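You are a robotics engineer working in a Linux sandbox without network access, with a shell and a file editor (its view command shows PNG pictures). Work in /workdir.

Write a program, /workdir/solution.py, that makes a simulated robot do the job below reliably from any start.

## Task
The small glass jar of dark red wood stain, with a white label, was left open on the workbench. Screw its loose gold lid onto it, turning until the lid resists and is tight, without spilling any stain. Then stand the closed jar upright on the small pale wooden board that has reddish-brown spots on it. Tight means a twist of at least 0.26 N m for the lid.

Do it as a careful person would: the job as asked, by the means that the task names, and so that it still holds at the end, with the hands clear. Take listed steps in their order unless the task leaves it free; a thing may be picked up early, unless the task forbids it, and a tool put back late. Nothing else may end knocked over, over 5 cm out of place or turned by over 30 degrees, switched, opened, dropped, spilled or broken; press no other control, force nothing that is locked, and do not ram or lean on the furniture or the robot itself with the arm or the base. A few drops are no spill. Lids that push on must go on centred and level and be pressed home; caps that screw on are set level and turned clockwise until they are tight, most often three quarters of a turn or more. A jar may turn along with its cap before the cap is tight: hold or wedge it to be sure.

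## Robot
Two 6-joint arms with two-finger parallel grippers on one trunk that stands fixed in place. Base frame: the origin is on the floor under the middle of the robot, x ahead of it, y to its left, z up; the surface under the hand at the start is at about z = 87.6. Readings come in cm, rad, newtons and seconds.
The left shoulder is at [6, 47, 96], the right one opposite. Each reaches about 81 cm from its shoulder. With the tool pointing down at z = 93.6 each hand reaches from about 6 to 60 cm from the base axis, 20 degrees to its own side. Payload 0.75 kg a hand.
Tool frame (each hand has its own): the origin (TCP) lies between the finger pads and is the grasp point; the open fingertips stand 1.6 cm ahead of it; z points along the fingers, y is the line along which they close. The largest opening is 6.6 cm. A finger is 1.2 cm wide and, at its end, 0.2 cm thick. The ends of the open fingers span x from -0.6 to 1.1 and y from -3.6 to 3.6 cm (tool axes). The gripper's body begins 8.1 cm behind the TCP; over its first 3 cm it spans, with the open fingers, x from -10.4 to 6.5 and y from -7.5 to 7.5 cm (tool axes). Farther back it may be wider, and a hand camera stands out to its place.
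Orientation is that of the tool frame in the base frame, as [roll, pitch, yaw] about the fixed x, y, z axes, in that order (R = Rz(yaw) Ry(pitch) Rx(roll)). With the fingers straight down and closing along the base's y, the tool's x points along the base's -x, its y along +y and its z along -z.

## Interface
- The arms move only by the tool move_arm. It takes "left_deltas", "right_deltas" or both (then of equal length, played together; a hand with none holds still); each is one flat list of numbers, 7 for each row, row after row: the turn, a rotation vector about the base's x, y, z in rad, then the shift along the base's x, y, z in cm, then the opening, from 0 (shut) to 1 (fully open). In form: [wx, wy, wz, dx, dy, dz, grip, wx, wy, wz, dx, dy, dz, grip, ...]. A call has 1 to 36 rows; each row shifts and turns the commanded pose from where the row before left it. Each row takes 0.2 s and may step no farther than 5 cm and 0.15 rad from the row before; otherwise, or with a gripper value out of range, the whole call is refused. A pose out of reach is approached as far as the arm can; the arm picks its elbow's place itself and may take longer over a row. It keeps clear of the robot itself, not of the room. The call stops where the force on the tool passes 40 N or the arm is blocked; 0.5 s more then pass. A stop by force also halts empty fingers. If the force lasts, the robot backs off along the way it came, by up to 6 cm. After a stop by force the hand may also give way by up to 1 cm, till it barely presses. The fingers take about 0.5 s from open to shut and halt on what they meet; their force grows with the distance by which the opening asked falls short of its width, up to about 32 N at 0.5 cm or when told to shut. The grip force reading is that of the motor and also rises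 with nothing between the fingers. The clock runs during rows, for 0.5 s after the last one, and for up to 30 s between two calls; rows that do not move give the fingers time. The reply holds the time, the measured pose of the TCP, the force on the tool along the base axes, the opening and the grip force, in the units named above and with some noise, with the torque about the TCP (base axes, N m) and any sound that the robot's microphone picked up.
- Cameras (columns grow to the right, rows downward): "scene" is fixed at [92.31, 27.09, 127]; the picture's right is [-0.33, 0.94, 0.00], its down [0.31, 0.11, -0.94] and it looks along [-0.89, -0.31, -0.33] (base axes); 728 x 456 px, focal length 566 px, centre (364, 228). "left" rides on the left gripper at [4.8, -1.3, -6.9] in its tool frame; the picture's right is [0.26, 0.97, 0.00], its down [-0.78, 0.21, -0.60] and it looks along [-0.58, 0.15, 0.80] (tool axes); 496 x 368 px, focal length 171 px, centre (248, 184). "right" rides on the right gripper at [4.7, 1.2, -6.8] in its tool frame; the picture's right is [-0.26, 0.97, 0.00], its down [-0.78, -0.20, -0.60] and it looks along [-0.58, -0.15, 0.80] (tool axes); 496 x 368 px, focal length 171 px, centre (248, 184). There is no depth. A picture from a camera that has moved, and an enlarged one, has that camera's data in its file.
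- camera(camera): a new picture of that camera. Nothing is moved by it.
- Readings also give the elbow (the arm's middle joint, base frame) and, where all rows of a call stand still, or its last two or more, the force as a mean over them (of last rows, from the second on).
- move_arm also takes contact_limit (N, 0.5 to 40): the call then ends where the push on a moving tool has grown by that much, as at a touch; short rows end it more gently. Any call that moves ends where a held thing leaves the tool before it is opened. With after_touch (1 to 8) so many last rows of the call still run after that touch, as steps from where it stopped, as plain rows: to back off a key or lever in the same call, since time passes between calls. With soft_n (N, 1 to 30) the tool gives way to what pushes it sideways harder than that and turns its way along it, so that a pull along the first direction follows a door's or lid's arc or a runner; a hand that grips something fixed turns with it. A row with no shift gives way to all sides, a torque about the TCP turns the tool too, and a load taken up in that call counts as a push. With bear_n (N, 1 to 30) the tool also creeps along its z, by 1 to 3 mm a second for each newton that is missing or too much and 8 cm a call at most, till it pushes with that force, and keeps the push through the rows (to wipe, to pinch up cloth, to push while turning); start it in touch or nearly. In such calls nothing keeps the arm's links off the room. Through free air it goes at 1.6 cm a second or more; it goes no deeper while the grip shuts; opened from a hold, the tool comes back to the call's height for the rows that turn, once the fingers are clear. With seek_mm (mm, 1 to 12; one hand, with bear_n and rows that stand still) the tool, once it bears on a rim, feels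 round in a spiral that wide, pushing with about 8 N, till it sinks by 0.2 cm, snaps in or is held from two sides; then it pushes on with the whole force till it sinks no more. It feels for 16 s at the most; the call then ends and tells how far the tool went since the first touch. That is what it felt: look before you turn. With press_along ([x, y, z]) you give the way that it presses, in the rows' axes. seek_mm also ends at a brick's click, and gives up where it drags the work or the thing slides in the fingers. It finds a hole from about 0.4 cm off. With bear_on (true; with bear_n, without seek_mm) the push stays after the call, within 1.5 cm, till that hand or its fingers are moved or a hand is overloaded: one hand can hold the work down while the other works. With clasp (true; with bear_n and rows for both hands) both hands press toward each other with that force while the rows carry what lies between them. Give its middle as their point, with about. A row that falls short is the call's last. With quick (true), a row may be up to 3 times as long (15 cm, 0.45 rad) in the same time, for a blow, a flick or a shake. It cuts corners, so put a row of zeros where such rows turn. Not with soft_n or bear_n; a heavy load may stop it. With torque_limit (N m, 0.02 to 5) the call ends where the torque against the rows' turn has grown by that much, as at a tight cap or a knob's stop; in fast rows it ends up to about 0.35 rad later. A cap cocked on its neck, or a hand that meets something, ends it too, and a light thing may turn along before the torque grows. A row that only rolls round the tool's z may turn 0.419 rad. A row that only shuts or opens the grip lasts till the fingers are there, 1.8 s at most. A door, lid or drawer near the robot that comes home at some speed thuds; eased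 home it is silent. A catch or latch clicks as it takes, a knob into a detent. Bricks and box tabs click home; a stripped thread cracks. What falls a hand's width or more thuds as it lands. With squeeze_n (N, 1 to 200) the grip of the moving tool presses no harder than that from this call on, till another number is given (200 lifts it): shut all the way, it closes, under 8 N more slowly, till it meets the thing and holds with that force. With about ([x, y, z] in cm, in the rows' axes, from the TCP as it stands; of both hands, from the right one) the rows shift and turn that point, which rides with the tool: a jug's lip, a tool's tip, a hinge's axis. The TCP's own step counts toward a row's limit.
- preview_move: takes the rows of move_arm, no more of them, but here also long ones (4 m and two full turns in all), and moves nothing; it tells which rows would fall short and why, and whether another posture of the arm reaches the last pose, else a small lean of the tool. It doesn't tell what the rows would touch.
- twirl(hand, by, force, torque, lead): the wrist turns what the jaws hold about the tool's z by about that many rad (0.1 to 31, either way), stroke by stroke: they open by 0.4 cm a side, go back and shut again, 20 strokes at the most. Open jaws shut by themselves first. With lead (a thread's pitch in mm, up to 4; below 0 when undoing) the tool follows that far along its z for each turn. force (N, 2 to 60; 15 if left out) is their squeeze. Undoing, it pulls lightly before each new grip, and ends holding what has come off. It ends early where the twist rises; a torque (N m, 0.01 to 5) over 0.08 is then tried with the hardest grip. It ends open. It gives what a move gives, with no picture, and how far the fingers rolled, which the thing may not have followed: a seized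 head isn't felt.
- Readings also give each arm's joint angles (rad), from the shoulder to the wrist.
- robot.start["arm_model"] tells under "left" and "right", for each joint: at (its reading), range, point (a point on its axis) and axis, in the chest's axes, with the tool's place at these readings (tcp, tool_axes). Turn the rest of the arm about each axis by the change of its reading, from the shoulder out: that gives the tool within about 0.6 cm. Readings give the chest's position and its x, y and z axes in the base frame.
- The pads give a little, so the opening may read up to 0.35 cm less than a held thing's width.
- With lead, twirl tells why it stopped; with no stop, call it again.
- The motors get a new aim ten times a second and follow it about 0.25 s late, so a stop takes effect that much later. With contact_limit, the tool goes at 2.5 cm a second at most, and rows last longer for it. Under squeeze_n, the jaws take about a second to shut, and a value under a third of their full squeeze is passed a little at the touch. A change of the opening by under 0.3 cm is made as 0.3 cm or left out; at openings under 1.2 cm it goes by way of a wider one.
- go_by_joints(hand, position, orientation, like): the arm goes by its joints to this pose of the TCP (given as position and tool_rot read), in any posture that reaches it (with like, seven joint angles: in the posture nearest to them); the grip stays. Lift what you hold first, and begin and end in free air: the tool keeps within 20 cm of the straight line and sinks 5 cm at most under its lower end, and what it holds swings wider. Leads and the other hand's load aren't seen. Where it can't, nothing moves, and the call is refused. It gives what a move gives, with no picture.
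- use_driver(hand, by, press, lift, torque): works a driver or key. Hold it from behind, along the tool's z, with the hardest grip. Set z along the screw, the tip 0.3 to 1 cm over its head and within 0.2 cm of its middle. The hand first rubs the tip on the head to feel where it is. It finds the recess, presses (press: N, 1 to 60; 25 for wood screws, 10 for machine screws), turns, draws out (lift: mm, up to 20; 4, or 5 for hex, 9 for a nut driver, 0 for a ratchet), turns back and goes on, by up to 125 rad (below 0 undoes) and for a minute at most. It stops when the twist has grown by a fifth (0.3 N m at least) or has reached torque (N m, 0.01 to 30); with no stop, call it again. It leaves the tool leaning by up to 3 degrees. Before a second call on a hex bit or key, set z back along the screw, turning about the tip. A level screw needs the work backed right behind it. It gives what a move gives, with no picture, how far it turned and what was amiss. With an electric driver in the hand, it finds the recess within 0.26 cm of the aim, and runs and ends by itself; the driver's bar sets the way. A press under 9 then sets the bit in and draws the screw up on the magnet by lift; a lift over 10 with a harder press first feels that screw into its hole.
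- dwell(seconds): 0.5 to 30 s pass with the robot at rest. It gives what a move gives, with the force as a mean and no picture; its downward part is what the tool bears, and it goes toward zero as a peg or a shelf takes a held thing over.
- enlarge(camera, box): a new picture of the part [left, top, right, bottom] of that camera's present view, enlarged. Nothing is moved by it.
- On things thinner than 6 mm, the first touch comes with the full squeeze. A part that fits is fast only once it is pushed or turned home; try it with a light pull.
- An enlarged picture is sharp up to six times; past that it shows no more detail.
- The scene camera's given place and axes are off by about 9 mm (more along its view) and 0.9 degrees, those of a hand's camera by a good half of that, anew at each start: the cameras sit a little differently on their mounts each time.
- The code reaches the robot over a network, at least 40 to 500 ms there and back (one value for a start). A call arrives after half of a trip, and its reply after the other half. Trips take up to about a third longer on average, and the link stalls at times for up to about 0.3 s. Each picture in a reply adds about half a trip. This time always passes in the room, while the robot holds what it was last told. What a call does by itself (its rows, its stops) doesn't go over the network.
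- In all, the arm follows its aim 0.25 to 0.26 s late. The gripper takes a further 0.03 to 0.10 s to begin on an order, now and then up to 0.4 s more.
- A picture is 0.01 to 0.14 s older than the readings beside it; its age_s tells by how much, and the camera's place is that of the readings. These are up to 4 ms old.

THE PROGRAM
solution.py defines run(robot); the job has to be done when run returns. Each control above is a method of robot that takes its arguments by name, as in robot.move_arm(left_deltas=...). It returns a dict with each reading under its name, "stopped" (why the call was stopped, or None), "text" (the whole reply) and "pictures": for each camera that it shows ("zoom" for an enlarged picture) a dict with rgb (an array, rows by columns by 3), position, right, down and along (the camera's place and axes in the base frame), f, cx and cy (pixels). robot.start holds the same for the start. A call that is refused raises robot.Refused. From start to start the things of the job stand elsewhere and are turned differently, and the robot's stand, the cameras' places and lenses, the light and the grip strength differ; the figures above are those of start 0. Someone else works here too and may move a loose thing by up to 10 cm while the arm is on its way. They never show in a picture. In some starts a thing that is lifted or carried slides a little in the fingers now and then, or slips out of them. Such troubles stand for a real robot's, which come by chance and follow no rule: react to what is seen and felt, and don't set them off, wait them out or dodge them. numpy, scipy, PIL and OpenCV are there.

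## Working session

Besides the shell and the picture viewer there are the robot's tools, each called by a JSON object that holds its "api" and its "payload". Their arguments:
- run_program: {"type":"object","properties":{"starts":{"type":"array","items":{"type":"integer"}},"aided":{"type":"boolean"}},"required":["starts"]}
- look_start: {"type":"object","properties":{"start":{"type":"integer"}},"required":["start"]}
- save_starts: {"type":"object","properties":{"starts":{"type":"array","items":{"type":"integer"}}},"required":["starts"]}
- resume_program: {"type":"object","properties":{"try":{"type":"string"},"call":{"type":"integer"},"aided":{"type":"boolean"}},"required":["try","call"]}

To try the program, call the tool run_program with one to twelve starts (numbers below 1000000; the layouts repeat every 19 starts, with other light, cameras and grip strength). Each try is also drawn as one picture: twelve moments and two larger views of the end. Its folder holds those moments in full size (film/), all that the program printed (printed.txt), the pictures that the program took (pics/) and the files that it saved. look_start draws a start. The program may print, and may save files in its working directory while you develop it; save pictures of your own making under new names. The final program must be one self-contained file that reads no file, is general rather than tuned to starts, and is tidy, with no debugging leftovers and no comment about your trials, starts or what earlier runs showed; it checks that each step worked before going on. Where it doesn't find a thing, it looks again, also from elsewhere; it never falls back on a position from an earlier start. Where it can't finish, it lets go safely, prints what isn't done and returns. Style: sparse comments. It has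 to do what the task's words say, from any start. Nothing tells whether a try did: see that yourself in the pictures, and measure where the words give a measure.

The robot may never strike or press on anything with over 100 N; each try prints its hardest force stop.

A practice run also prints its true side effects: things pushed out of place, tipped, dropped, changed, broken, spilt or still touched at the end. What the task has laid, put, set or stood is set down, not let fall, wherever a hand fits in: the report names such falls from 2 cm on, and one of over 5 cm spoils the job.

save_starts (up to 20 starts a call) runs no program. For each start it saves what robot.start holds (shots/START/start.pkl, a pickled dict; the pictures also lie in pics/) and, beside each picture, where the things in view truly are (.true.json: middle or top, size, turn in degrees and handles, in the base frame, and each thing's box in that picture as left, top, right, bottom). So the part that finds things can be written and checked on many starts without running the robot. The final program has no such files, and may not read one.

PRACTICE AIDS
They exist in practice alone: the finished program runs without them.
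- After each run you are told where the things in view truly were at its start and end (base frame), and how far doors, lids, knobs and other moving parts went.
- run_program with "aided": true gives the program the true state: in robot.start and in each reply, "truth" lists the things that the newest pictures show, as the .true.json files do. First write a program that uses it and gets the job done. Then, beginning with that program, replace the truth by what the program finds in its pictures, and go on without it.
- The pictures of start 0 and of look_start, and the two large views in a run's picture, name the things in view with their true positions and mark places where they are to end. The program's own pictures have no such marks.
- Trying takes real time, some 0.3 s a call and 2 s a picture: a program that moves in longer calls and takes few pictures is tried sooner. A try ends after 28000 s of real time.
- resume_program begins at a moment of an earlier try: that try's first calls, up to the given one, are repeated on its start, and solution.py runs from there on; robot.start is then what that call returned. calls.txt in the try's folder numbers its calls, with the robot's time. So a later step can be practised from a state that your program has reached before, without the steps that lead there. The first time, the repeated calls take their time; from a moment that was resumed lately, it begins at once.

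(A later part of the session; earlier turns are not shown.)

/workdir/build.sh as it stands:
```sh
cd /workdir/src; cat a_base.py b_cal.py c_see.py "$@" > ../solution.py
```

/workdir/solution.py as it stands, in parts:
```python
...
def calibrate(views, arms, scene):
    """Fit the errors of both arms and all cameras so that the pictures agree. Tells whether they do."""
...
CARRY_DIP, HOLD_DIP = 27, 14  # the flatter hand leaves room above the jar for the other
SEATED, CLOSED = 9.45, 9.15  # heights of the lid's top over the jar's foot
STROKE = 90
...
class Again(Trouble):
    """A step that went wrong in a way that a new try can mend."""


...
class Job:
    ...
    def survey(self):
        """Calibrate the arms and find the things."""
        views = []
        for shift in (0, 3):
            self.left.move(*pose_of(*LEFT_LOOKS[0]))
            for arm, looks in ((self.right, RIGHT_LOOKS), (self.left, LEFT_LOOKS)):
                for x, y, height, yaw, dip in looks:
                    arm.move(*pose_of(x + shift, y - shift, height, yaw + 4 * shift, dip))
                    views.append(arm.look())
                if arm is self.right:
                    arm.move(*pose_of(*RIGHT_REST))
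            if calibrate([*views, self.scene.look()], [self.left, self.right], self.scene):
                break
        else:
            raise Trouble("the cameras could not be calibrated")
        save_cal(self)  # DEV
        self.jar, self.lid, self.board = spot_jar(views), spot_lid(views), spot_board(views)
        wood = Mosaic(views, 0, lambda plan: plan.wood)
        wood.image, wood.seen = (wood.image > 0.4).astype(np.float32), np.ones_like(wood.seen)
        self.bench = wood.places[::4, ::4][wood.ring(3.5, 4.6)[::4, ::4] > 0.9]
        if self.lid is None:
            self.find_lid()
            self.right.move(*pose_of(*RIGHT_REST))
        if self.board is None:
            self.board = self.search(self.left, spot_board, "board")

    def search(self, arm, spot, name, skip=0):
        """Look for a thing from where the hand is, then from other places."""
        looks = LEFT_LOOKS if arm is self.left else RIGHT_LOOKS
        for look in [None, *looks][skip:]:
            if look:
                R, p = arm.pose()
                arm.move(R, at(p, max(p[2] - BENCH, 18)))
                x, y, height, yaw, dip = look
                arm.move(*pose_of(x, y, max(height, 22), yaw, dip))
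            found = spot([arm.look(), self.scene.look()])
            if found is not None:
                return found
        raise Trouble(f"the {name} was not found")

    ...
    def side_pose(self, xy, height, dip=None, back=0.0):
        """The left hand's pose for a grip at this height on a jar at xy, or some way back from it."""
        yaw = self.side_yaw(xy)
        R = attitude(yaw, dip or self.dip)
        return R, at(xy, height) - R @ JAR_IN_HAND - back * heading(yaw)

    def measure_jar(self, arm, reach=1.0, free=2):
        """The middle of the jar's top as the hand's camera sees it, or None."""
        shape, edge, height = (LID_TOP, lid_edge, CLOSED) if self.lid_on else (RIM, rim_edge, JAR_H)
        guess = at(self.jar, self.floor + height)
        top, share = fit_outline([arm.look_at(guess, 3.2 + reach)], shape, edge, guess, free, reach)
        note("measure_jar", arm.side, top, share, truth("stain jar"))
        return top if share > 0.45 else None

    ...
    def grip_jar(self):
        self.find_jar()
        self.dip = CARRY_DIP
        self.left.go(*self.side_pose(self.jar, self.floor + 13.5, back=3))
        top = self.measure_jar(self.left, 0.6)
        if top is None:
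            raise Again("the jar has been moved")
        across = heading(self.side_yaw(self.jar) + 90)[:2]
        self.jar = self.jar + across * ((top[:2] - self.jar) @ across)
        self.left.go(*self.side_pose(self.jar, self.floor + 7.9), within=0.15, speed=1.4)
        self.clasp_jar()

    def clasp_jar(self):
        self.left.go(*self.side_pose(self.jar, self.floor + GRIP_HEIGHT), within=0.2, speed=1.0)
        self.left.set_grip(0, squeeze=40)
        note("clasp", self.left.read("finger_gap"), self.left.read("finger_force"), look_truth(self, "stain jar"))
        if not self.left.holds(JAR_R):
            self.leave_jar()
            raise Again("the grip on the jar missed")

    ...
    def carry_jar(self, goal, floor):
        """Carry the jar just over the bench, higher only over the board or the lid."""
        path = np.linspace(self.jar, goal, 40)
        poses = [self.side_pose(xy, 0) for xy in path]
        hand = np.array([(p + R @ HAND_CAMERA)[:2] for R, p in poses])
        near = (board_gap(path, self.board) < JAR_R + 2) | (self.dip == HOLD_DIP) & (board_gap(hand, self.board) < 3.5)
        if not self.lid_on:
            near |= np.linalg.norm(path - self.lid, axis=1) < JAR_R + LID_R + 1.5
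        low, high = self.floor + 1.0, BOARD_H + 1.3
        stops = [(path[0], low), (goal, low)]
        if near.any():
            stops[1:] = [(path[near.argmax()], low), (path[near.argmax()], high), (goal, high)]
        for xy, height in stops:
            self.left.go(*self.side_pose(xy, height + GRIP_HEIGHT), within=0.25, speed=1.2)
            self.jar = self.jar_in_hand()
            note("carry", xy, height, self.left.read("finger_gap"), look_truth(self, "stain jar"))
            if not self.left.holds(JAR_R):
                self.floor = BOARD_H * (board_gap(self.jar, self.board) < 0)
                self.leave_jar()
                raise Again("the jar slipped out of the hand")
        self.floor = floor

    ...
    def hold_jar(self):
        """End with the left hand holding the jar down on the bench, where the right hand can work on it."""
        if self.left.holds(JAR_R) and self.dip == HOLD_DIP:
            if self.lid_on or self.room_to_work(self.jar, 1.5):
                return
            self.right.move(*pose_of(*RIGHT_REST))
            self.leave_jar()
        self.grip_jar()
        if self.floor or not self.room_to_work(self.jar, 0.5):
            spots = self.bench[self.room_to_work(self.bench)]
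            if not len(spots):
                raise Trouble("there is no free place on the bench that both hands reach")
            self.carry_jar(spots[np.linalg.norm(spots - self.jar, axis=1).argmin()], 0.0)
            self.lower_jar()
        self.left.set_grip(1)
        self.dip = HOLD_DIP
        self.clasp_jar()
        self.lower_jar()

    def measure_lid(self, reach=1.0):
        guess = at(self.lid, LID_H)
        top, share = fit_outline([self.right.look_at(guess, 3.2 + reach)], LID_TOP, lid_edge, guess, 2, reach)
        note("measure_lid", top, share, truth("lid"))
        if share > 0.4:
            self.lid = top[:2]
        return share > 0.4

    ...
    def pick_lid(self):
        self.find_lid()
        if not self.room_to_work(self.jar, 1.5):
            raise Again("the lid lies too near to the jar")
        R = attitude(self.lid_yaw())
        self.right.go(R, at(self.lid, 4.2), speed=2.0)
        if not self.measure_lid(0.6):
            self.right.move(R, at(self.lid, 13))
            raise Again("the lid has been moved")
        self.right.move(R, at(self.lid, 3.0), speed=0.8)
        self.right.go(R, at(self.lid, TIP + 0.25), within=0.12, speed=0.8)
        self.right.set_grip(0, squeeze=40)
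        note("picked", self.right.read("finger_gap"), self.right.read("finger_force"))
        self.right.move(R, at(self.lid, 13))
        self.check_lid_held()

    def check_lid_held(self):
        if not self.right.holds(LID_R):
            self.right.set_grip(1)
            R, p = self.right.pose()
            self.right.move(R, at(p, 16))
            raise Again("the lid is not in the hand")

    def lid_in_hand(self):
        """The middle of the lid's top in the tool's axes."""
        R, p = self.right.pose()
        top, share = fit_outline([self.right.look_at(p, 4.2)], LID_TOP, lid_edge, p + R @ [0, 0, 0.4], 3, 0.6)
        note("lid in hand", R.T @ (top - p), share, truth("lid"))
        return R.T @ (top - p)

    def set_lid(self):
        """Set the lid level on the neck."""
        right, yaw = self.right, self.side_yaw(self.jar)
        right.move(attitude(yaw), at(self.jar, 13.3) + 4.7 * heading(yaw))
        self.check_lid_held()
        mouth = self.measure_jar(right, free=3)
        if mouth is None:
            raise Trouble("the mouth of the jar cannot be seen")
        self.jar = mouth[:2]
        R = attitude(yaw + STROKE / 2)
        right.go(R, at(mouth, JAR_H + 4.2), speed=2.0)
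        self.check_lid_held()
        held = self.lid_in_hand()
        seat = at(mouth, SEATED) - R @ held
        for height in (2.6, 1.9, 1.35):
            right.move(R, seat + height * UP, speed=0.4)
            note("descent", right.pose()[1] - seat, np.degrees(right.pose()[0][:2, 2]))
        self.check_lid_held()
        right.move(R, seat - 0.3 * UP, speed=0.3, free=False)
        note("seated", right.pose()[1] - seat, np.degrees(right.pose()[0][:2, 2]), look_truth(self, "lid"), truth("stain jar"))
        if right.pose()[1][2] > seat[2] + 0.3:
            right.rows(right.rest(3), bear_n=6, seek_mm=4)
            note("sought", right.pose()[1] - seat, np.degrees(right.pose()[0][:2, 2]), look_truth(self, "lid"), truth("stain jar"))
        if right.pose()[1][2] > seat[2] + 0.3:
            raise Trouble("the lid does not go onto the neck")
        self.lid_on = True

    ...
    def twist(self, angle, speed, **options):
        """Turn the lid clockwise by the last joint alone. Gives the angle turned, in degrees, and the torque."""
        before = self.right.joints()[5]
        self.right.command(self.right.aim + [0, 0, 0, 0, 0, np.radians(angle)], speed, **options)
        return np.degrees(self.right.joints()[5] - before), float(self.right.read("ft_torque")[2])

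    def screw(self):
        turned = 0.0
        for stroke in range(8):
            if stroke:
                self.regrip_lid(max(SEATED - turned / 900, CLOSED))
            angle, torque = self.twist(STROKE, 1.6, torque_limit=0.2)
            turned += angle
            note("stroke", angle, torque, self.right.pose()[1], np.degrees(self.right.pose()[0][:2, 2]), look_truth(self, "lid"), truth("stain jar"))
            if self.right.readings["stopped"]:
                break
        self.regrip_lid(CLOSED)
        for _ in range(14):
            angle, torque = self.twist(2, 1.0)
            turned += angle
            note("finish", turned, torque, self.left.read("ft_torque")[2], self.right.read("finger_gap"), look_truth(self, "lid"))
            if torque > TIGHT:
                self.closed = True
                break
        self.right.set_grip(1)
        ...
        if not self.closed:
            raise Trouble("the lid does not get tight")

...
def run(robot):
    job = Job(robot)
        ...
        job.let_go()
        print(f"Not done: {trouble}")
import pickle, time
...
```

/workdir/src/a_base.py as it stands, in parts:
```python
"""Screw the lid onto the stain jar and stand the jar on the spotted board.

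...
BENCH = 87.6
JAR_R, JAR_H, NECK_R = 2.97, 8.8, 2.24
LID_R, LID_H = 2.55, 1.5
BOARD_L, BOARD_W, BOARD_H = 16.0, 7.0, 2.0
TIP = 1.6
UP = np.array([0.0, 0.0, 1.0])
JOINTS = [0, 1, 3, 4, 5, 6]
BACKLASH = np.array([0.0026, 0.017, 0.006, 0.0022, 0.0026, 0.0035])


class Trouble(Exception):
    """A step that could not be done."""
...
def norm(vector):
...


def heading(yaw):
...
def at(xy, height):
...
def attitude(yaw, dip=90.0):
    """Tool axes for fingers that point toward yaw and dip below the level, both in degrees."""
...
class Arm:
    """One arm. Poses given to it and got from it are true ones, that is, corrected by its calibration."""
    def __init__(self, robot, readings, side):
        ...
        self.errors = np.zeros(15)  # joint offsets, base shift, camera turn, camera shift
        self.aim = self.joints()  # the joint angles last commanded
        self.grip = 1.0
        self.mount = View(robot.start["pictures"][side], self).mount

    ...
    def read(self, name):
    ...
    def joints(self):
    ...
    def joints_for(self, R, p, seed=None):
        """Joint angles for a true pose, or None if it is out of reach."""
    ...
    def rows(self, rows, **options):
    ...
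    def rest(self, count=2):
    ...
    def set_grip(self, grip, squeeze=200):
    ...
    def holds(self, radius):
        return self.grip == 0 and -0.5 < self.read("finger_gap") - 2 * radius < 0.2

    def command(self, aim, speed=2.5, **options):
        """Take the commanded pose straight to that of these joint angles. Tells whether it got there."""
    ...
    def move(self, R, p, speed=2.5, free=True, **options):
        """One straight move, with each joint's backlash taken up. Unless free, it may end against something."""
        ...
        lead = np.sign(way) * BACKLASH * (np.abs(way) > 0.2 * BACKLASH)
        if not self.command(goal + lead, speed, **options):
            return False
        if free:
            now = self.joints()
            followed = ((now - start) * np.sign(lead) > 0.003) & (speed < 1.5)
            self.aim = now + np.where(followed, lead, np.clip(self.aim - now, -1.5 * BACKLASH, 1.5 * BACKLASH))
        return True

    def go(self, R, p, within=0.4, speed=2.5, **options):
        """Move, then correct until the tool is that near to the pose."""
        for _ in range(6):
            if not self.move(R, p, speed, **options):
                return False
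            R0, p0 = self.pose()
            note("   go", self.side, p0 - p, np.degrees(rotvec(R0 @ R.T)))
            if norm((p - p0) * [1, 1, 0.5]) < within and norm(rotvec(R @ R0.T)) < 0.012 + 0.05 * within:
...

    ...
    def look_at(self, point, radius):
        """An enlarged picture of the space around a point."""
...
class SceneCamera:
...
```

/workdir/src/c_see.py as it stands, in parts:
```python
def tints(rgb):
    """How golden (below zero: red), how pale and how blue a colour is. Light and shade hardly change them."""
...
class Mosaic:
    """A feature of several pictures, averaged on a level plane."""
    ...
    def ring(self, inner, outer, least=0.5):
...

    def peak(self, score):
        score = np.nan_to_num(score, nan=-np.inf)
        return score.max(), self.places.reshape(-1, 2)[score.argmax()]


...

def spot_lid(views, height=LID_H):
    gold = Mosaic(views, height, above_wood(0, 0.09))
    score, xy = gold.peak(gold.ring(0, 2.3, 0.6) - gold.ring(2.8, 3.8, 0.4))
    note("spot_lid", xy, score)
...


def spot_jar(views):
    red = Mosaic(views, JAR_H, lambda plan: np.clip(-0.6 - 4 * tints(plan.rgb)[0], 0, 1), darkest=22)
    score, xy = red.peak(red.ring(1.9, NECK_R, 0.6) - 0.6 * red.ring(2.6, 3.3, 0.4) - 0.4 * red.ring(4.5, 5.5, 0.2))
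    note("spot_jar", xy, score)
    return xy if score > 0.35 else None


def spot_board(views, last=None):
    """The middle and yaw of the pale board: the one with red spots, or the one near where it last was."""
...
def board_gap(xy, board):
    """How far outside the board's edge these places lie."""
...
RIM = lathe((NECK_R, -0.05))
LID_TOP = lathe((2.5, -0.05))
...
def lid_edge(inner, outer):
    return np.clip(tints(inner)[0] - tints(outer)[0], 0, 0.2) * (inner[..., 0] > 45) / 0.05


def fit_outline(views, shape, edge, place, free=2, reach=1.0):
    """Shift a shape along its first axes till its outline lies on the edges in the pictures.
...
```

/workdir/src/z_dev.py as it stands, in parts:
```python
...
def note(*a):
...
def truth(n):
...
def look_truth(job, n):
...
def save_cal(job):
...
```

```bash
cd /workdir; python3 - <<'E'
import re
p='src/a_base.py'; s=open(p).read()
s=s.replace('''BACKLASH = np.array([0.0026, 0.017, 0.006, 0.0022, 0.0026, 0.0035])
''','''BACKLASH = np.array([0.0026, 0.017, 0.006, 0.0022, 0.0026, 0.0035])
SAG = np.array([0.0, -0.019, -0.004, 0.0, 0.0, 0.0])  # how far the joints' commands lead them against gravity
''')
s=s.replace('''        self.aim = self.joints()  # the joint angles last commanded
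''','''        self.sag = SAG
        self.aim = self.joints() + SAG  # the joint angles last commanded
''')
s=s.replace('''        if not self.command(goal + lead, speed, **options):
            return False
        if free:
            now = self.joints()
            followed = ((now - start) * np.sign(lead) > 0.003) & (speed < 1.5)
            self.aim = now + np.where(followed, lead, np.clip(self.aim - now, -1.5 * BACKLASH, 1.5 * BACKLASH))
        return True
''','''        if not self.command(goal + lead + self.sag, speed, **options):
            return False
        if free:
            now = self.joints()
            followed = ((now - start) * np.sign(lead) > 0.003) & (speed < 1.5)
            slack = np.where(followed, lead, np.clip(goal + lead - now, -1.5 * BACKLASH, 1.5 * BACKLASH))
            self.sag = np.clip(self.aim - now - slack, SAG - 0.03, SAG + 0.03)
        return True
''')
s=s.replace('''        for _ in range(6):
            if not self.move(R, p, speed, **options):
                return False
            R0, p0 = self.pose()
''','''        gap = self.read("finger_gap")
        for _ in range(6):
            if not self.move(R, p, speed, **options) or abs(self.read("finger_gap") - gap) > 0.4:
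                return False
            R0, p0 = self.pose()
''')
s=s.replace('''        """Move, then correct until the tool is that near to the pose."""''','''        """Move, then correct until the tool is that near to the pose. A stop or a slip in the fingers ends it."""''')
open(p,'w').write(s)

p='src/c_see.py'; s=open(p).read()
s=s.replace('''    return np.clip(tints(inner)[0] - tints(outer)[0], 0, 0.2) * (inner[..., 0] > 45) / 0.05
''','''    golden = np.clip(tints(inner)[0] - tints(outer)[0], -0.05, 0.2) / 0.04
    shade = np.abs(np.log((inner[..., 0] + 8) / (outer[..., 0] + 8))) / 0.3
    return (golden + np.minimum(shade, 0.9)) * (inner[..., 0] > 45)
''')
s=s.replace('''    def peak(self, score):
        score = np.nan_to_num(score, nan=-np.inf)
''','''    def peak(self, score, last=None):
        """The best score and its place. Places far from the last one count for less."""
        score = np.nan_to_num(score, nan=-np.inf)
        if last is not None:
            score = score - 0.02 * np.maximum(np.linalg.norm(self.places - last, axis=-1) - 12, 0)
''')
s=s.replace('''def spot_lid(views, height=LID_H):''','''def spot_lid(views, last=None, height=LID_H):''')
s=s.replace('''gold.ring(2.8, 3.8, 0.4))''','''gold.ring(2.8, 3.8, 0.4), last)''')
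s=s.replace('''def spot_jar(views):
    red = Mosaic(views, JAR_H,''','''def spot_jar(views, last=None, height=JAR_H):
    red = Mosaic(views, height,''')
s=s.replace('''    score, xy = red.peak(red.ring(1.9, NECK_R, 0.6) - 0.6 * red.ring(2.6, 3.3, 0.4) - 0.4 * red.ring(4.5, 5.5, 0.2))
''','''    rim = red.ring(1.9, NECK_R, 0.6) - 0.6 * red.ring(2.6, 3.3, 0.4) - 0.4 * red.ring(4.5, 5.5, 0.2)
    score, xy = red.peak(rim, last)
''')
open(p,'w').write(s)
E
cat > src/d_job.py <<'E'
RIGHT_LOOKS = [(30, -4, 16, 0, 90), (38, -14, 16, 15, 90), (36, -10, 15, -50, 90), (30, -12, 17, 50, 90),
               (32, -14, 23, -10, 90)]  # x, y, height, yaw, dip
LEFT_LOOKS = [(32, 24, 22, 0, 90), (41, 17, 16, 20, 90), (34, 6, 18, -50, 90), (33, 7, 18, -25, 60),
              (32, 10, 16, -15, 38)]
RIGHT_REST = (28, -24, 24, 0, 90)
JAR_IN_HAND = np.array([0.3, 0.0, 0.8])  # tool axes
HAND_CAMERA = np.array([5.5, -1.3, -9.3])  # tool axes; the lowest part of the left hand when it grips the jar
GRIP_HEIGHT, NECK_HEIGHT = 5.2, 7.3
CARRY_DIP, HOLD_DIP = 27, 14  # the flatter hand leaves room above the jar for the other
SEATED, CLOSED = 9.45, 9.15  # heights of the lid's top over the jar's foot
STROKE = 90
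TIGHT = 0.47  # N m as read, which includes the wrist's own friction


class Again(Trouble):
    """A step that went wrong in a way that a new try can mend."""


def pose_of(x, y, height, yaw, dip):
    return attitude(yaw, dip), at((x, y), height)


def bearing(way):
    return np.degrees(np.arctan2(way[..., 1], way[..., 0]))


def distance(a, b):
    return np.linalg.norm(a - b, axis=-1)


class Job:
    def __init__(self, robot):
        readings = dict(robot.start)
        self.left, self.right = Arm(robot, readings, "left"), Arm(robot, readings, "right")
        self.scene = SceneCamera(robot)
        self.jar = self.lid = self.board = self.bench = None
        self.floor = 0.0  # the height of what the jar stands on
        self.dip = CARRY_DIP
        self.lid_on = self.closed = self.placed = False

    def survey(self):
        """Calibrate the arms and find the things."""
        views = []
        for shift in (0, 3):
            self.left.move(*pose_of(*LEFT_LOOKS[0]))
            for arm, looks in ((self.right, RIGHT_LOOKS), (self.left, LEFT_LOOKS)):
                for x, y, height, yaw, dip in looks:
                    arm.move(*pose_of(x + shift, y - shift, height, yaw + 4 * shift, dip))
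                    views.append(arm.look())
                if arm is self.right:
                    arm.move(*pose_of(*RIGHT_REST))
            if calibrate([*views, self.scene.look()], [self.left, self.right], self.scene):
                break
        else:
            raise Trouble("the cameras could not be calibrated")
        save_cal(self)  # DEV
        self.jar, self.lid, self.board = spot_jar(views), spot_lid(views), spot_board(views)
        wood = Mosaic(views, 0, lambda plan: plan.wood)
        wood.image, wood.seen = (wood.image > 0.4).astype(np.float32), np.ones_like(wood.seen)
        self.bench = wood.places[::4, ::4][wood.ring(3.5, 4.6)[::4, ::4] > 0.9]
        if self.board is None:
            self.board = next(self.sightings(self.left, spot_board, "board"))
        if self.lid is None:
            self.find_lid()
            self.right.move(*pose_of(*RIGHT_REST))

    def sightings(self, arm, spot, name, last=None):
        """Places where a thing may be: the last one, then what is seen from here and from elsewhere."""
        if last is not None:
            yield last
        for look in [None, *(LEFT_LOOKS if arm is self.left else RIGHT_LOOKS)]:
            if look:
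                R, p = arm.pose()
                arm.move(R, at(p, max(p[2] - BENCH, 16)))
                x, y, height, yaw, dip = look
                arm.move(*pose_of(x, y, max(height, 22), yaw, dip))
            found = spot([arm.look(), self.scene.look()], last)
            if found is not None:
                yield found
        raise Trouble(f"the {name} was not found")

    def side_yaw(self, xy):
        return bearing(xy - self.left.shoulder[:2]) + 30

    def side_pose(self, xy, height, dip=None, back=0.0):
        """The left hand's pose for a grip at this height on a jar at xy, or some way back from it."""
        yaw = self.side_yaw(xy)
        R = attitude(yaw, dip or self.dip)
        return R, at(xy, height) - R @ JAR_IN_HAND - back * heading(yaw)

    def measure_jar(self, arm, reach=1.0, free=2):
        """The middle of the jar's top as the hand's camera sees it, or None."""
        shape, edge, height = (LID_TOP, lid_edge, CLOSED) if self.lid_on else (RIM, rim_edge, JAR_H)
        guess = at(self.jar, self.floor + height)
        top, share = fit_outline([arm.look_at(guess, 3.2 + reach)], shape, edge, guess, free, reach)
        note("measure_jar", arm.side, top, share, truth("stain jar"))
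        return top if share > 0.5 else None

    def find_jar(self):
        def spot(views, last):
            return spot_lid(views, last, self.floor + CLOSED) if self.lid_on else spot_jar(views, last)

        for self.jar in self.sightings(self.left, spot, "upright jar", self.jar):
            pose = self.side_pose(self.jar, self.floor + 16, 50, back=2)
            if self.left.joints_for(*pose) is not None:
                self.left.move(*pose)
                top = self.measure_jar(self.left)
                if top is not None:
                    self.jar = top[:2]
                    return

    def grip_jar(self):
        self.find_jar()
        self.dip = CARRY_DIP
        self.left.go(*self.side_pose(self.jar, self.floor + 13.5, back=3))
        top = self.measure_jar(self.left, 0.6)
        if top is None:
            raise Again("the jar has been moved")
        across = heading(self.side_yaw(self.jar) + 90)[:2]
        self.jar = self.jar + across * ((top[:2] - self.jar) @ across)
        self.left.go(*self.side_pose(self.jar, self.floor + 7.9), within=0.15, speed=1.4)
        self.clasp_jar()

    def clasp_jar(self):
        self.left.go(*self.side_pose(self.jar, self.floor + GRIP_HEIGHT), within=0.2, speed=1.0)
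        self.left.set_grip(0, squeeze=40)
        note("clasp", self.left.read("finger_gap"), self.left.read("finger_force"), look_truth(self, "stain jar"))
        if not self.left.holds(JAR_R):
            self.leave_jar()
            raise Again("the grip on the jar missed")

    def leave_jar(self):
        self.left.set_grip(1)
        R, p = self.left.pose()
        back = -heading(bearing(R[:, 2]))
        self.left.move(R, p + 2.7 * UP + 1.5 * back, speed=1.0)
        self.left.move(R, at(p, self.floor + 14) + 5 * back)

    def carry_jar(self, goal, floor):
        """Carry the jar just over the bench, higher only over the board or the lid."""
        path = np.linspace(self.jar, goal, 40)
        hand = np.array([(p + R @ HAND_CAMERA)[:2] for R, p in (self.side_pose(xy, 0) for xy in path)])
        near = (board_gap(path, self.board) < JAR_R + 2) | (self.dip == HOLD_DIP) & (board_gap(hand, self.board) < 3.5)
        if not self.lid_on:
            near |= distance(path, self.lid) < JAR_R + LID_R + 1.5
        rise = path[near.argmax()] if near.any() else goal
        legs = int(distance(rise, self.jar) / 7 + 0.9)
        stops = [(xy, self.floor + 1.3, self.floor) for xy in np.linspace(self.jar, rise, legs + 1)]
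        if near.any():
            stops += [(rise, BOARD_H + 1.5, self.floor), (goal, BOARD_H + 1.5, floor)]
        for xy, height, self.floor in stops:
            self.left.go(*self.side_pose(xy, height + GRIP_HEIGHT), within=0.3, speed=1.2)
            self.jar = self.jar_in_hand()
            note("carry", xy, height, self.left.read("finger_gap"), look_truth(self, "stain jar"))
            if not self.left.holds(JAR_R):
                self.floor = BOARD_H * (board_gap(self.jar, self.board) < 0)
                self.lower_jar()
                self.leave_jar()
                raise Again("the jar slipped in the hand")

    def jar_in_hand(self):
        R, p = self.left.pose()
        return (p + R @ JAR_IN_HAND)[:2]

    def lower_jar(self):
        """Lower the jar till it stands. One that has slid through the fingers hangs by its neck."""
        if self.left.read("finger_gap") > 4:
            height = GRIP_HEIGHT if self.left.holds(JAR_R) else NECK_HEIGHT
            self.left.move(*self.side_pose(self.jar, self.floor + height - 0.3), speed=0.5, free=False)
        self.jar = self.jar_in_hand()
        note("lowered", self.left.pose()[1] - self.side_pose(self.jar, self.floor + GRIP_HEIGHT)[1], look_truth(self, "stain jar"))

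    def room_to_work(self, jar, lid, slack=0.0):
        """Whether a jar and a lid at these places leave both hands room, with the jar in the right one's reach."""
        yaw = np.radians(self.side_yaw(jar))
        hand = jar - 10.3 * np.stack([np.cos(yaw), np.sin(yaw)], -1)
        return ((distance(jar, self.right.shoulder[:2]) < 50 + slack)
                & (board_gap(jar, self.board) > 5.5 - slack) & (board_gap(hand, self.board) > 4.5 - slack)
                & (distance(jar, lid) > 9.5 - slack) & (distance(hand, lid) > 15 - slack))

    def nearest_place(self, allowed, xy):
        if not allowed.any():
            raise Trouble("there is no free place on the bench within reach")
        return self.bench[allowed][distance(self.bench[allowed], xy).argmin()]

    def hold_jar(self):
        """End with the left hand holding the jar down on the bench, where the right hand can work on it."""
        if self.left.holds(JAR_R):
            if self.lid_on or self.room_to_work(self.jar, self.lid, 1.5):
                return
            self.right.move(*pose_of(*RIGHT_REST))
            self.leave_jar()
        self.grip_jar()
        if self.floor or not self.room_to_work(self.jar, self.lid, 0.5):
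            self.carry_jar(self.nearest_place(self.room_to_work(self.bench, self.lid), self.jar), 0.0)
            self.lower_jar()
        self.left.set_grip(1)
        self.dip = HOLD_DIP
        self.clasp_jar()
        self.lower_jar()

    def measure_lid(self, reach=1.0):
        guess = at(self.lid, LID_H)
        top, share = fit_outline([self.right.look_at(guess, 3.2 + reach)], LID_TOP, lid_edge, guess, 2, reach)
        note("measure_lid", top, share, truth("lid"))
        if share > 0.5:
            self.lid = top[:2]
        return share > 0.5

    def lid_attitude(self):
        """Fingers straight down and across the line from the jar, or leaning for a lid that lies too far off."""
        yaw = 0 if self.jar is None else float(np.clip(bearing(self.lid - self.jar), -90, 50))
        outward = bearing(self.lid - self.right.shoulder[:2])
        for R in (attitude(yaw), attitude(outward, 70), attitude(outward, 55)):
            if self.right.joints_for(R, at(self.lid, 13) + heading(outward)) is not None:
                return R

    def find_lid(self):
        for self.lid in self.sightings(self.right, spot_lid, "lid", self.lid):
            R = self.lid_attitude()
            if R is not None:
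                self.right.move(R, at(self.lid, 13))
                if self.measure_lid():
                    return R

    def pick_lid(self):
        right, R = self.right, self.find_lid()
        if not self.room_to_work(self.jar, self.lid, 1.5):
            raise Again("the lid lies too near to the jar")
        right.go(R, at(self.lid, 4.2), speed=2.0)
        if not self.measure_lid(0.6):
            right.move(R, at(self.lid, 13))
            raise Again("the lid has been moved")
        grasp = at(self.lid, 0.25 - TIP * R[2, 2] + 1.1 * abs(R[2, 0]))
        right.move(R, grasp + 1.15 * UP, speed=0.8)
        right.go(R, grasp, within=0.12, speed=0.8)
        right.set_grip(0, squeeze=40)
        note("picked", right.read("finger_gap"), right.read("finger_force"))
        if R[2, 2] > -0.99:
            self.fetch_lid(R, grasp)
        right.move(R, at(self.lid, 13))
        self.check_lid_held()

    def fetch_lid(self, R, grasp):
        """Bring a far lid to where it can be gripped from straight above."""
        in_reach = distance(self.bench, self.right.shoulder[:2]) < 50
        place = self.nearest_place(in_reach & self.room_to_work(self.jar, self.bench), self.lid)
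        self.right.move(R, grasp + 3 * UP, speed=1.4)
        self.check_lid_held()
        self.lid = place
        self.put_lid_back(R, grasp[2] - BENCH)
        raise Again("the lid lay too far off")

    def put_lid_back(self, R, height=TIP + 0.25):
        right = self.right
        right.move(R, at(self.lid, right.pose()[1][2] - BENCH))
        right.go(R, at(self.lid, height + 1), speed=2.0)
        right.move(R, at(self.lid, height - 0.2), speed=0.5, free=False)
        right.set_grip(1)
        right.move(R, at(self.lid, 13))

    def check_lid_held(self):
        if not self.right.holds(LID_R):
            note("lid lost", self.right.read("finger_gap"), look_truth(self, "lid"))
            self.right.set_grip(1)
            R, p = self.right.pose()
            self.right.move(R, at(p, 14))
            raise Again("the lid is not in the hand")

    def lid_in_hand(self):
        """The middle of the lid's top in the tool's axes."""
        R, p = self.right.pose()
        top, share = fit_outline([self.right.look_at(p, 4.2)], LID_TOP, lid_edge, p + R @ [0, 0, 0.4], 3, 0.6)
        note("lid in hand", R.T @ (top - p), share, truth("lid"))
        return R.T @ (top - p)

    def set_lid(self):
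        """Set the lid level on the neck."""
        right, yaw = self.right, self.side_yaw(self.jar)
        right.move(attitude(yaw), at(self.jar, 13.3) + 4.7 * heading(yaw))
        self.check_lid_held()
        mouth = self.measure_jar(right, free=3)
        if mouth is None:
            raise Trouble("the mouth of the jar cannot be seen")
        self.jar = mouth[:2]
        R = attitude(yaw + STROKE / 2)
        right.go(R, at(mouth, JAR_H + 4.2), speed=2.0)
        self.check_lid_held()
        held = self.lid_in_hand()
        seat = at(mouth, SEATED) - R @ held
        for height in (2.6, 1.9, 1.35):
            right.move(R, seat + height * UP, speed=0.4)
            note("descent", right.pose()[1] - seat, np.degrees(right.pose()[0][:2, 2]))
        self.check_lid_held()
        right.move(R, seat - 0.3 * UP, speed=0.3, free=False)
        note("seated", right.pose()[1] - seat, np.degrees(right.pose()[0][:2, 2]), look_truth(self, "lid"), truth("stain jar"))
        if right.pose()[1][2] > seat[2] + 0.3:
            right.rows(right.rest(3), bear_n=6, seek_mm=4)
            note("sought", right.pose()[1] - seat, np.degrees(right.pose()[0][:2, 2]), look_truth(self, "lid"), truth("stain jar"))
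        if right.pose()[1][2] > seat[2] + 0.3:
            right.move(R, at(mouth, 13.3), speed=1.4)
            self.put_lid_back(self.lid_attitude())
            raise Again("the lid does not go onto the neck")
        self.lid_on = True

    def regrip_lid(self, height):
        right = self.right
        right.set_grip(0.92)
        pose = attitude(self.side_yaw(self.jar) + STROKE / 2), at(self.jar, height + 0.3)
        right.go(*pose, within=0.12)
        top, share = fit_outline([right.look_at(pose[1], 4.2)], LID_TOP, lid_edge, at(self.jar, height), 3, 0.5)
        note("regrip", top - at(self.jar, height), top[2] - BENCH, share, truth("lid"), truth("stain jar"))
        right.set_grip(0)
        R, p = right.pose()
        right.move(R, p - 0.15 * UP, speed=0.5, free=False)

    def twist(self, angle, speed, **options):
        """Turn the lid clockwise by the last joint alone. Gives the angle turned, in degrees, and the torque."""
        before = self.right.joints()[5]
        self.right.command(self.right.aim + [0, 0, 0, 0, 0, np.radians(angle)], speed, **options)
        return np.degrees(self.right.joints()[5] - before), float(self.right.read("ft_torque")[2])

    def screw(self):
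        turned, resists = 0.0, False
        for stroke in range(10):
            if stroke:
                self.regrip_lid(max(SEATED - turned / 900, CLOSED))
            if resists:
                for step in range(14):
                    angle, torque = self.twist(2, 1.0)
                    turned += angle
                    note("finish", turned, torque, self.left.read("ft_torque")[2], self.right.read("finger_gap"))
                    self.closed = torque > TIGHT
                    if self.closed:
                        break
                resists = torque > 0.2
            else:
                angle, torque = self.twist(STROKE, 1.6, torque_limit=0.2)
                turned += angle
                resists = bool(self.right.readings["stopped"])
                note("stroke", angle, torque, self.right.pose()[1], np.degrees(self.right.pose()[0][:2, 2]), look_truth(self, "lid"), truth("stain jar"))
            if self.closed:
                break
        self.right.set_grip(1)
        R, p = self.right.pose()
        self.right.move(R, p + 4 * UP, speed=1.4)
        if not self.closed:
            raise Trouble("the lid does not get tight")

    def close_jar(self):
        self.hold_jar()
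        if not self.lid_on:
            self.pick_lid()
            self.set_lid()
        self.screw()

    def watch_board(self):
        """Look at the board again. Tells whether it has been moved."""
        last = self.board
        self.board = spot_board([self.right.look_at(at(last[0], BOARD_H), 17), self.scene.look()], last) or last
        return distance(self.board[0], last[0]) > 1

    def stand_on_board(self):
        post = np.array([35.0, -16.0])
        R, p = self.right.pose()
        self.right.move(R, at((p[:2] + post) / 2, 19))
        self.right.move(attitude(bearing(self.board[0] - post)), at(post, 21))
        if not self.left.holds(JAR_R):
            self.grip_jar()
        self.watch_board()
        for _ in range(3):
            self.carry_jar(self.board[0], BOARD_H)
            if not self.watch_board():
                break
        self.lower_jar()
        self.leave_jar()
        self.find_jar()
        note("final", self.jar - self.board[0], board_gap(self.jar, self.board))
        if board_gap(self.jar, self.board) > -2.3:
            raise Again("the jar stands too near the edge of the board")
        self.placed = True

    def let_go(self):
        """Put down what the hands hold and take them away."""
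        if self.right.grip == 0 and not self.lid_on:
            self.right.move(self.right.pose()[0], at(self.right.pose()[1], 13.3))
            self.put_lid_back(self.lid_attitude())
        elif self.right.grip < 1:
            self.right.set_grip(1)
        R, p = self.right.pose()
        self.right.move(R, at(p, max(p[2] - BENCH, 16)))
        self.right.move(*pose_of(*RIGHT_REST))
        if self.left.grip == 0:
            self.lower_jar()
            self.leave_jar()


def persist(step, tries=6):
    for _ in range(tries):
        try:
            return step()
        except Again as trouble:
            reason = trouble
            note("again", trouble)
    raise Trouble(reason)


def run(robot):
    job = Job(robot)
    try:
        job.survey()
        persist(job.close_jar)
        persist(job.stand_on_board)
    except (Trouble, robot.Refused) as trouble:
        print(f"Not done: {trouble}")
        job.let_go()
E
sh build.sh d_job.py dev_rec.py z_dev.py; python3 -c "import ast;ast.parse(open('solution.py').read())"
```

```text
(no output)
```

{"api": "run_program", "payload": {"starts": [0,2,3,4,5,6], "aided": true}}

```text
start 0: the program ran to its end; ended at 232 s after 165 calls; force stops 0; side effects: none; picture: runs/012_start0/film.png
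truly, at the start (base frame, cm): stain jar middle [35.5, 5.7, 92.0], turned 47.0 degrees; maple blank middle [36.3, 20.0, 88.6], turned 74.0 degrees; lid middle [39.0, -10.0, 88.3], turned -90.0 degrees; felt rubbing block middle [57.0, -16.0, 89.1], turned -10.0 degrees; guitar neck middle [63.0, 24.3, 89.1], turned 90.0 degrees
truly, at the end (base frame, cm): stain jar middle [36.9, 19.8, 94.0], turned 64.0 degrees; maple blank middle [36.3, 20.0, 88.6], turned 74.0 degrees; lid middle [36.9, 19.8, 98.0], turned 80.0 degrees; felt rubbing block middle [57.0, -16.0, 89.1], turned -10.0 degrees; guitar neck middle [63.0, 24.3, 89.1], turned 90.0 degrees; sixth tuning key middle [57.7, 44.8, 88.6], turned to -0.0 degrees (shut 0.0, open 360.0); fifth tuning key middle [57.7, 48.4, 88.6], turned to -0.0 degrees (shut 0.0, open 360.0); truss rod wrench middle [66.3, -34.6, 88.5], turned 177.0 degrees; spliced lead middle [72.0, -13.9, 87.8], turned -10.0 degrees; fourth tuning key middle [57.7, 52.0, 88.6], turned to -0.0 degrees (shut 0.0, open 360.0); capo middle [67.4, -39.3, 88.5], turned -90.0 degrees; vape pen middle [71.2, -37.0, 93.1], turned -85.0 degrees
truly, parts that move: capo jaw turns from 10 (shut) to -8 (open) degrees: -0 at the start, -0 to -0 on the way, -0 at the end; sixth tuning key turns from 0 (shut) to 360 (open) degrees: -0 at the start, -0 to -0 on the way, -0 at the end; fifth tuning key turns from 0 (shut) to 360 (open) degrees: -0 at the start, -0 to -0 on the way, -0 at the end; fourth tuning key turns from 0 (shut) to 360 (open) degrees: -0 at the start, -0 to -0 on the way, -0 at the end; first tuning key turns from 0 (shut) to 360 (open) degrees: 0 at the start, 0 to 0 on the way, 0 at the end; second tuning key turns from 0 (shut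) to 360 (open) degrees: 0 at the start, 0 to 0 on the way, 0 at the end

start 2: the program ran to its end; ended at 206 s after 120 calls; force stops 0; side effects: none; picture: runs/012_start2/film.png
truly, at the start (base frame, cm): stain jar middle [42.0, 3.4, 92.0], turned -127.0 degrees; maple blank middle [27.4, 6.0, 88.6], turned -89.0 degrees; lid middle [34.0, -15.0, 88.3], turned -90.0 degrees; felt rubbing block middle [52.0, -21.0, 89.1], turned -10.0 degrees; guitar neck middle [58.0, 19.3, 89.1], turned 90.0 degrees
truly, at the end (base frame, cm): stain jar middle [27.5, 6.2, 94.0], turned -138.0 degrees; maple blank middle [27.4, 6.0, 88.6], turned -89.0 degrees; lid middle [27.5, 6.2, 98.0], turned 64.0 degrees; felt rubbing block middle [52.0, -21.0, 89.1], turned -10.0 degrees; guitar neck middle [58.0, 19.3, 89.1], turned 90.0 degrees; spliced lead middle [67.0, -18.9, 87.8], turned -10.0 degrees; truss rod wrench middle [61.3, -39.6, 88.5], turned 177.0 degrees; iron lead middle [72.8, -11.0, 88.3]; vape pen middle [66.2, -42.0, 93.1], turned -85.0 degrees
truly, parts that move: sixth tuning key turns from 0 (shut) to 360 (open) degrees: -0 at the start, -0 to -0 on the way, -0 at the end; fifth tuning key turns from 0 (shut) to 360 (open) degrees: -0 at the start, -0 to -0 on the way, -0 at the end; heat dial turns from -120 (shut) to 120 (open) degrees: -120 at the start, -120 to -120 on the way, -120 at the end; capo jaw turns from 10 (shut) to -8 (open) degrees: -0 at the start, -0 to -0 on the way, -0 at the end

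start 3: the program ran to its end; ended at 223 s after 123 calls; force stops 0; side effects: none; picture: runs/012_start3/film.png
truly, at the start (base frame, cm): stain jar middle [33.8, -3.8, 92.0], turned 124.0 degrees; maple blank middle [34.9, 23.5, 88.6], turned 152.0 degrees; lid middle [34.0, -15.0, 88.3], turned -90.0 degrees; felt rubbing block middle [52.0, -21.0, 89.1], turned -10.0 degrees; guitar neck middle [58.0, 19.3, 89.1], turned 90.0 degrees
truly, at the end (base frame, cm): stain jar middle [35.1, 23.4, 94.0], turned 146.0 degrees; maple blank middle [34.9, 23.5, 88.6], turned 152.0 degrees; lid middle [35.1, 23.4, 98.0], turned 134.0 degrees; felt rubbing block middle [52.0, -21.0, 89.1], turned -10.0 degrees; sixth tuning key middle [52.7, 39.8, 88.6], turned to -0.0 degrees (shut 0.0, open 360.0); guitar neck middle [58.0, 19.3, 89.1], turned 90.0 degrees; fifth tuning key middle [52.7, 43.4, 88.6], turned to -0.0 degrees (shut 0.0, open 360.0); fourth tuning key middle [52.7, 47.0, 88.6], turned to -0.0 degrees (shut 0.0, open 360.0); first tuning key middle [63.3, 39.8, 88.6], turned to 0.0 degrees (shut 0.0, open 360.0); spliced lead middle [67.0, -18.9, 87.8], turned -10.0 degrees; control plate middle [66.0, 35.0, 87.7], turned -86.0 degrees; second tuning key middle [63.3, 43.4, 88.6], turned to 0.0 degrees (shut 0.0, open 360.0); truss rod wrench middle [61.3, -39.6, 88.5], turned 177.0 degrees; jack soldering jig middle [70.0, 23.0, 89.1], turned -80.0 degrees; solder spool middle [70.4, 12.2, 89.0], turned -130.0 degrees; iron lead middle [72.8, -11.0, 88.3]
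truly, parts that move: capo jaw turns from 10 (shut) to -8 (open) degrees: -0 at the start, -0 to -0 on the way, -0 at the end; sixth tuning key turns from 0 (shut) to 360 (open) degrees: -0 at the start, -0 to -0 on the way, -0 at the end; first tuning key turns from 0 (shut) to 360 (open) degrees: 0 at the start, 0 to 0 on the way, 0 at the end; fifth tuning key turns from 0 (shut) to 360 (open) degrees: -0 at the start, -0 to -0 on the way, -0 at the end; fourth tuning key turns from 0 (shut) to 360 (open) degrees: -0 at the start, -0 to -0 on the way, -0 at the end; second tuning key turns from 0 (shut) to 360 (open) degrees: 0 at the start, 0 to 0 on the way, 0 at the end; third tuning key turns from 0 (shut) to 360 (open) degrees: 0 at the start, 0 to 0 on the way, 0 at the end

start 4: the program ran to its end; ended at 253 s after 148 calls; force stops 0; side effects: none; picture: runs/012_start4/film.png
truly, at the start (base frame, cm): stain jar middle [41.7, -1.0, 92.0], turned 141.0 degrees; maple blank middle [28.9, 10.9, 88.6], turned 168.0 degrees; lid middle [34.0, -15.0, 88.3], turned -90.0 degrees; felt rubbing block middle [52.0, -21.0, 89.1], turned -10.0 degrees; guitar neck middle [58.0, 19.3, 89.1], turned 90.0 degrees; truss rod wrench middle [61.3, -39.6, 88.5], turned 177.0 degrees; spliced lead middle [67.0, -18.9, 87.8], turned -10.0 degrees
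truly, at the end (base frame, cm): stain jar middle [28.6, 10.8, 94.0], turned 137.0 degrees; maple blank middle [28.9, 10.9, 88.6], turned 168.0 degrees; lid middle [28.6, 10.8, 98.0], turned 90.0 degrees; felt rubbing block middle [52.0, -21.0, 89.1], turned -10.0 degrees; guitar neck middle [58.0, 19.3, 89.1], turned 90.0 degrees; spliced lead middle [67.0, -18.9, 87.8], turned -10.0 degrees; truss rod wrench middle [61.3, -39.6, 88.5], turned 177.0 degrees; iron lead middle [72.8, -11.0, 88.3]; vape pen middle [66.1, -42.0, 93.1], turned -85.0 degrees; capo middle [62.4, -44.3, 88.5], turned -90.0 degrees
truly, parts that move: sixth tuning key turns from 0 (shut) to 360 (open) degrees: -0 at the start, -0 to -0 on the way, -0 at the end; first tuning key turns from 0 (shut) to 360 (open) degrees: 0 at the start, 0 to 0 on the way, 0 at the end; heat dial turns from -120 (shut) to 120 (open) degrees: -120 at the start, -120 to -120 on the way, -120 at the end; soldering station switch turns from -14 (shut) to 14 (open) degrees: -14 at the start, -14 to -14 on the way, -14 at the end; capo jaw turns from 10 (shut) to -8 (open) degrees: -0 at the start, -0 to -0 on the way, -0 at the end; fifth tuning key turns from 0 (shut) to 360 (open) degrees: -0 at the start, -0 to -0 on the way, -0 at the end; fourth tuning key turns from 0 (shut) to 360 (open) degrees: -0 at the start, -0 to -0 on the way, -0 at the end

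start 5: the program ran to its end; ended at 220 s after 143 calls; force stops 0; side effects: none; picture: runs/012_start5/film.png
truly, at the start (base frame, cm): stain jar middle [44.1, -4.0, 92.0], turned 122.0 degrees; maple blank middle [36.9, 29.7, 88.6], turned 13.0 degrees; lid middle [34.0, -10.0, 88.3], turned -90.0 degrees; felt rubbing block middle [52.0, -16.0, 89.1], turned -10.0 degrees; guitar neck middle [58.0, 24.3, 89.1], turned 90.0 degrees
truly, at the end (base frame, cm): stain jar middle [36.7, 29.3, 94.0], turned 144.0 degrees; maple blank middle [36.9, 29.7, 88.6], turned 13.0 degrees; lid middle [36.7, 29.3, 98.0], turned 88.0 degrees; felt rubbing block middle [52.0, -16.0, 89.1], turned -10.0 degrees; sixth tuning key middle [52.7, 44.8, 88.6], turned to -0.0 degrees (shut 0.0, open 360.0); guitar neck middle [58.0, 24.3, 89.1], turned 90.0 degrees; fifth tuning key middle [52.7, 48.4, 88.6], turned to -0.0 degrees (shut 0.0, open 360.0); fourth tuning key middle [52.7, 52.0, 88.6], turned to -0.0 degrees (shut 0.0, open 360.0); first tuning key middle [63.3, 44.8, 88.6], turned to 0.0 degrees (shut 0.0, open 360.0); control plate middle [66.0, 40.0, 87.7], turned -86.0 degrees; spliced lead middle [67.0, -13.9, 87.8], turned -10.0 degrees; second tuning key middle [63.3, 48.4, 88.6], turned to 0.0 degrees (shut 0.0, open 360.0); jack soldering jig middle [70.0, 28.0, 89.1], turned -80.0 degrees; solder spool middle [70.4, 17.2, 89.0], turned -130.0 degrees; tremolo block middle [72.0, 42.0, 89.4], turned -86.0 degrees; iron lead middle [72.8, -6.0, 88.3]
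truly, parts that move: capo jaw turns from 10 (shut) to -8 (open) degrees: -0 at the start, -0 to -0 on the way, -0 at the end; sixth tuning key turns from 0 (shut) to 360 (open) degrees: -0 at the start, -0 to -0 on the way, -0 at the end; heat dial turns from -120 (shut) to 120 (open) degrees: -120 at the start, -120 to -120 on the way, -120 at the end; soldering station switch turns from -14 (shut) to 14 (open) degrees: -14 at the start, -14 to -14 on the way, -14 at the end; fifth tuning key turns from 0 (shut) to 360 (open) degrees: -0 at the start, -0 to -0 on the way, -0 at the end; fourth tuning key turns from 0 (shut) to 360 (open) degrees: -0 at the start, -0 to -0 on the way, -0 at the end; first tuning key turns from 0 (shut) to 360 (open) degrees: 0 at the start, 0 to 0 on the way, 0 at the end; second tuning key turns from 0 (shut) to 360 (open) degrees: 0 at the start, 0 to 0 on the way, 0 at the end

start 6: the program ran to its end; ended at 199 s after 114 calls; force stops 0; side effects: none; picture: runs/012_start6/film.png
truly, at the start (base frame, cm): stain jar middle [34.1, -5.2, 92.0], turned 165.0 degrees; maple blank middle [45.4, 25.4, 88.6], turned 28.0 degrees; lid middle [34.0, -15.0, 88.3], turned -90.0 degrees; felt rubbing block middle [52.0, -21.0, 89.1], turned -10.0 degrees; guitar neck middle [58.0, 19.3, 89.1], turned 90.0 degrees; sixth tuning key middle [52.7, 39.8, 88.6], turned to -0.0 degrees (shut 0.0, open 360.0)
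truly, at the end (base frame, cm): stain jar middle [45.6, 25.1, 94.0], turned -164.0 degrees; maple blank middle [45.4, 25.4, 88.6], turned 28.0 degrees; lid middle [45.6, 25.1, 98.0], turned 136.0 degrees; guitar neck middle [58.0, 19.3, 89.1], turned 90.0 degrees; sixth tuning key middle [52.7, 39.8, 88.6], turned to -0.0 degrees (shut 0.0, open 360.0); fifth tuning key middle [52.7, 43.4, 88.6], turned to -0.0 degrees (shut 0.0, open 360.0); felt rubbing block middle [52.0, -21.0, 89.1], turned -10.0 degrees; fourth tuning key middle [52.7, 47.0, 88.6], turned to -0.0 degrees (shut 0.0, open 360.0); first tuning key middle [63.3, 39.8, 88.6], turned to 0.0 degrees (shut 0.0, open 360.0); control plate middle [66.0, 35.0, 87.7], turned -86.0 degrees; jack soldering jig middle [70.0, 23.0, 89.1], turned -80.0 degrees; second tuning key middle [63.3, 43.4, 88.6], turned to 0.0 degrees (shut 0.0, open 360.0); third tuning key middle [63.3, 47.0, 88.6], turned to 0.0 degrees (shut 0.0, open 360.0); solder spool middle [70.4, 12.2, 89.0], turned -130.0 degrees; tremolo block middle [72.0, 37.0, 89.4], turned -86.0 degrees; pickup cover middle [71.0, 47.0, 88.5], turned -86.0 degrees
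truly, parts that move: sixth tuning key turns from 0 (shut) to 360 (open) degrees: -0 at the start, -0 to -0 on the way, -0 at the end; fifth tuning key turns from 0 (shut) to 360 (open) degrees: -0 at the start, -0 to -0 on the way, -0 at the end; fourth tuning key turns from 0 (shut) to 360 (open) degrees: -0 at the start, -0 to -0 on the way, -0 at the end; capo jaw turns from 10 (shut) to -8 (open) degrees: -0 at the start, -0 to -0 on the way, -0 at the end; first tuning key turns from 0 (shut) to 360 (open) degrees: 0 at the start, 0 to 0 on the way, 0 at the end; second tuning key turns from 0 (shut) to 360 (open) degrees: 0 at the start, 0 to 0 on the way, 0 at the end; third tuning key turns from 0 (shut) to 360 (open) degrees: 0 at the start, 0 to 0 on the way, 0 at the end
```

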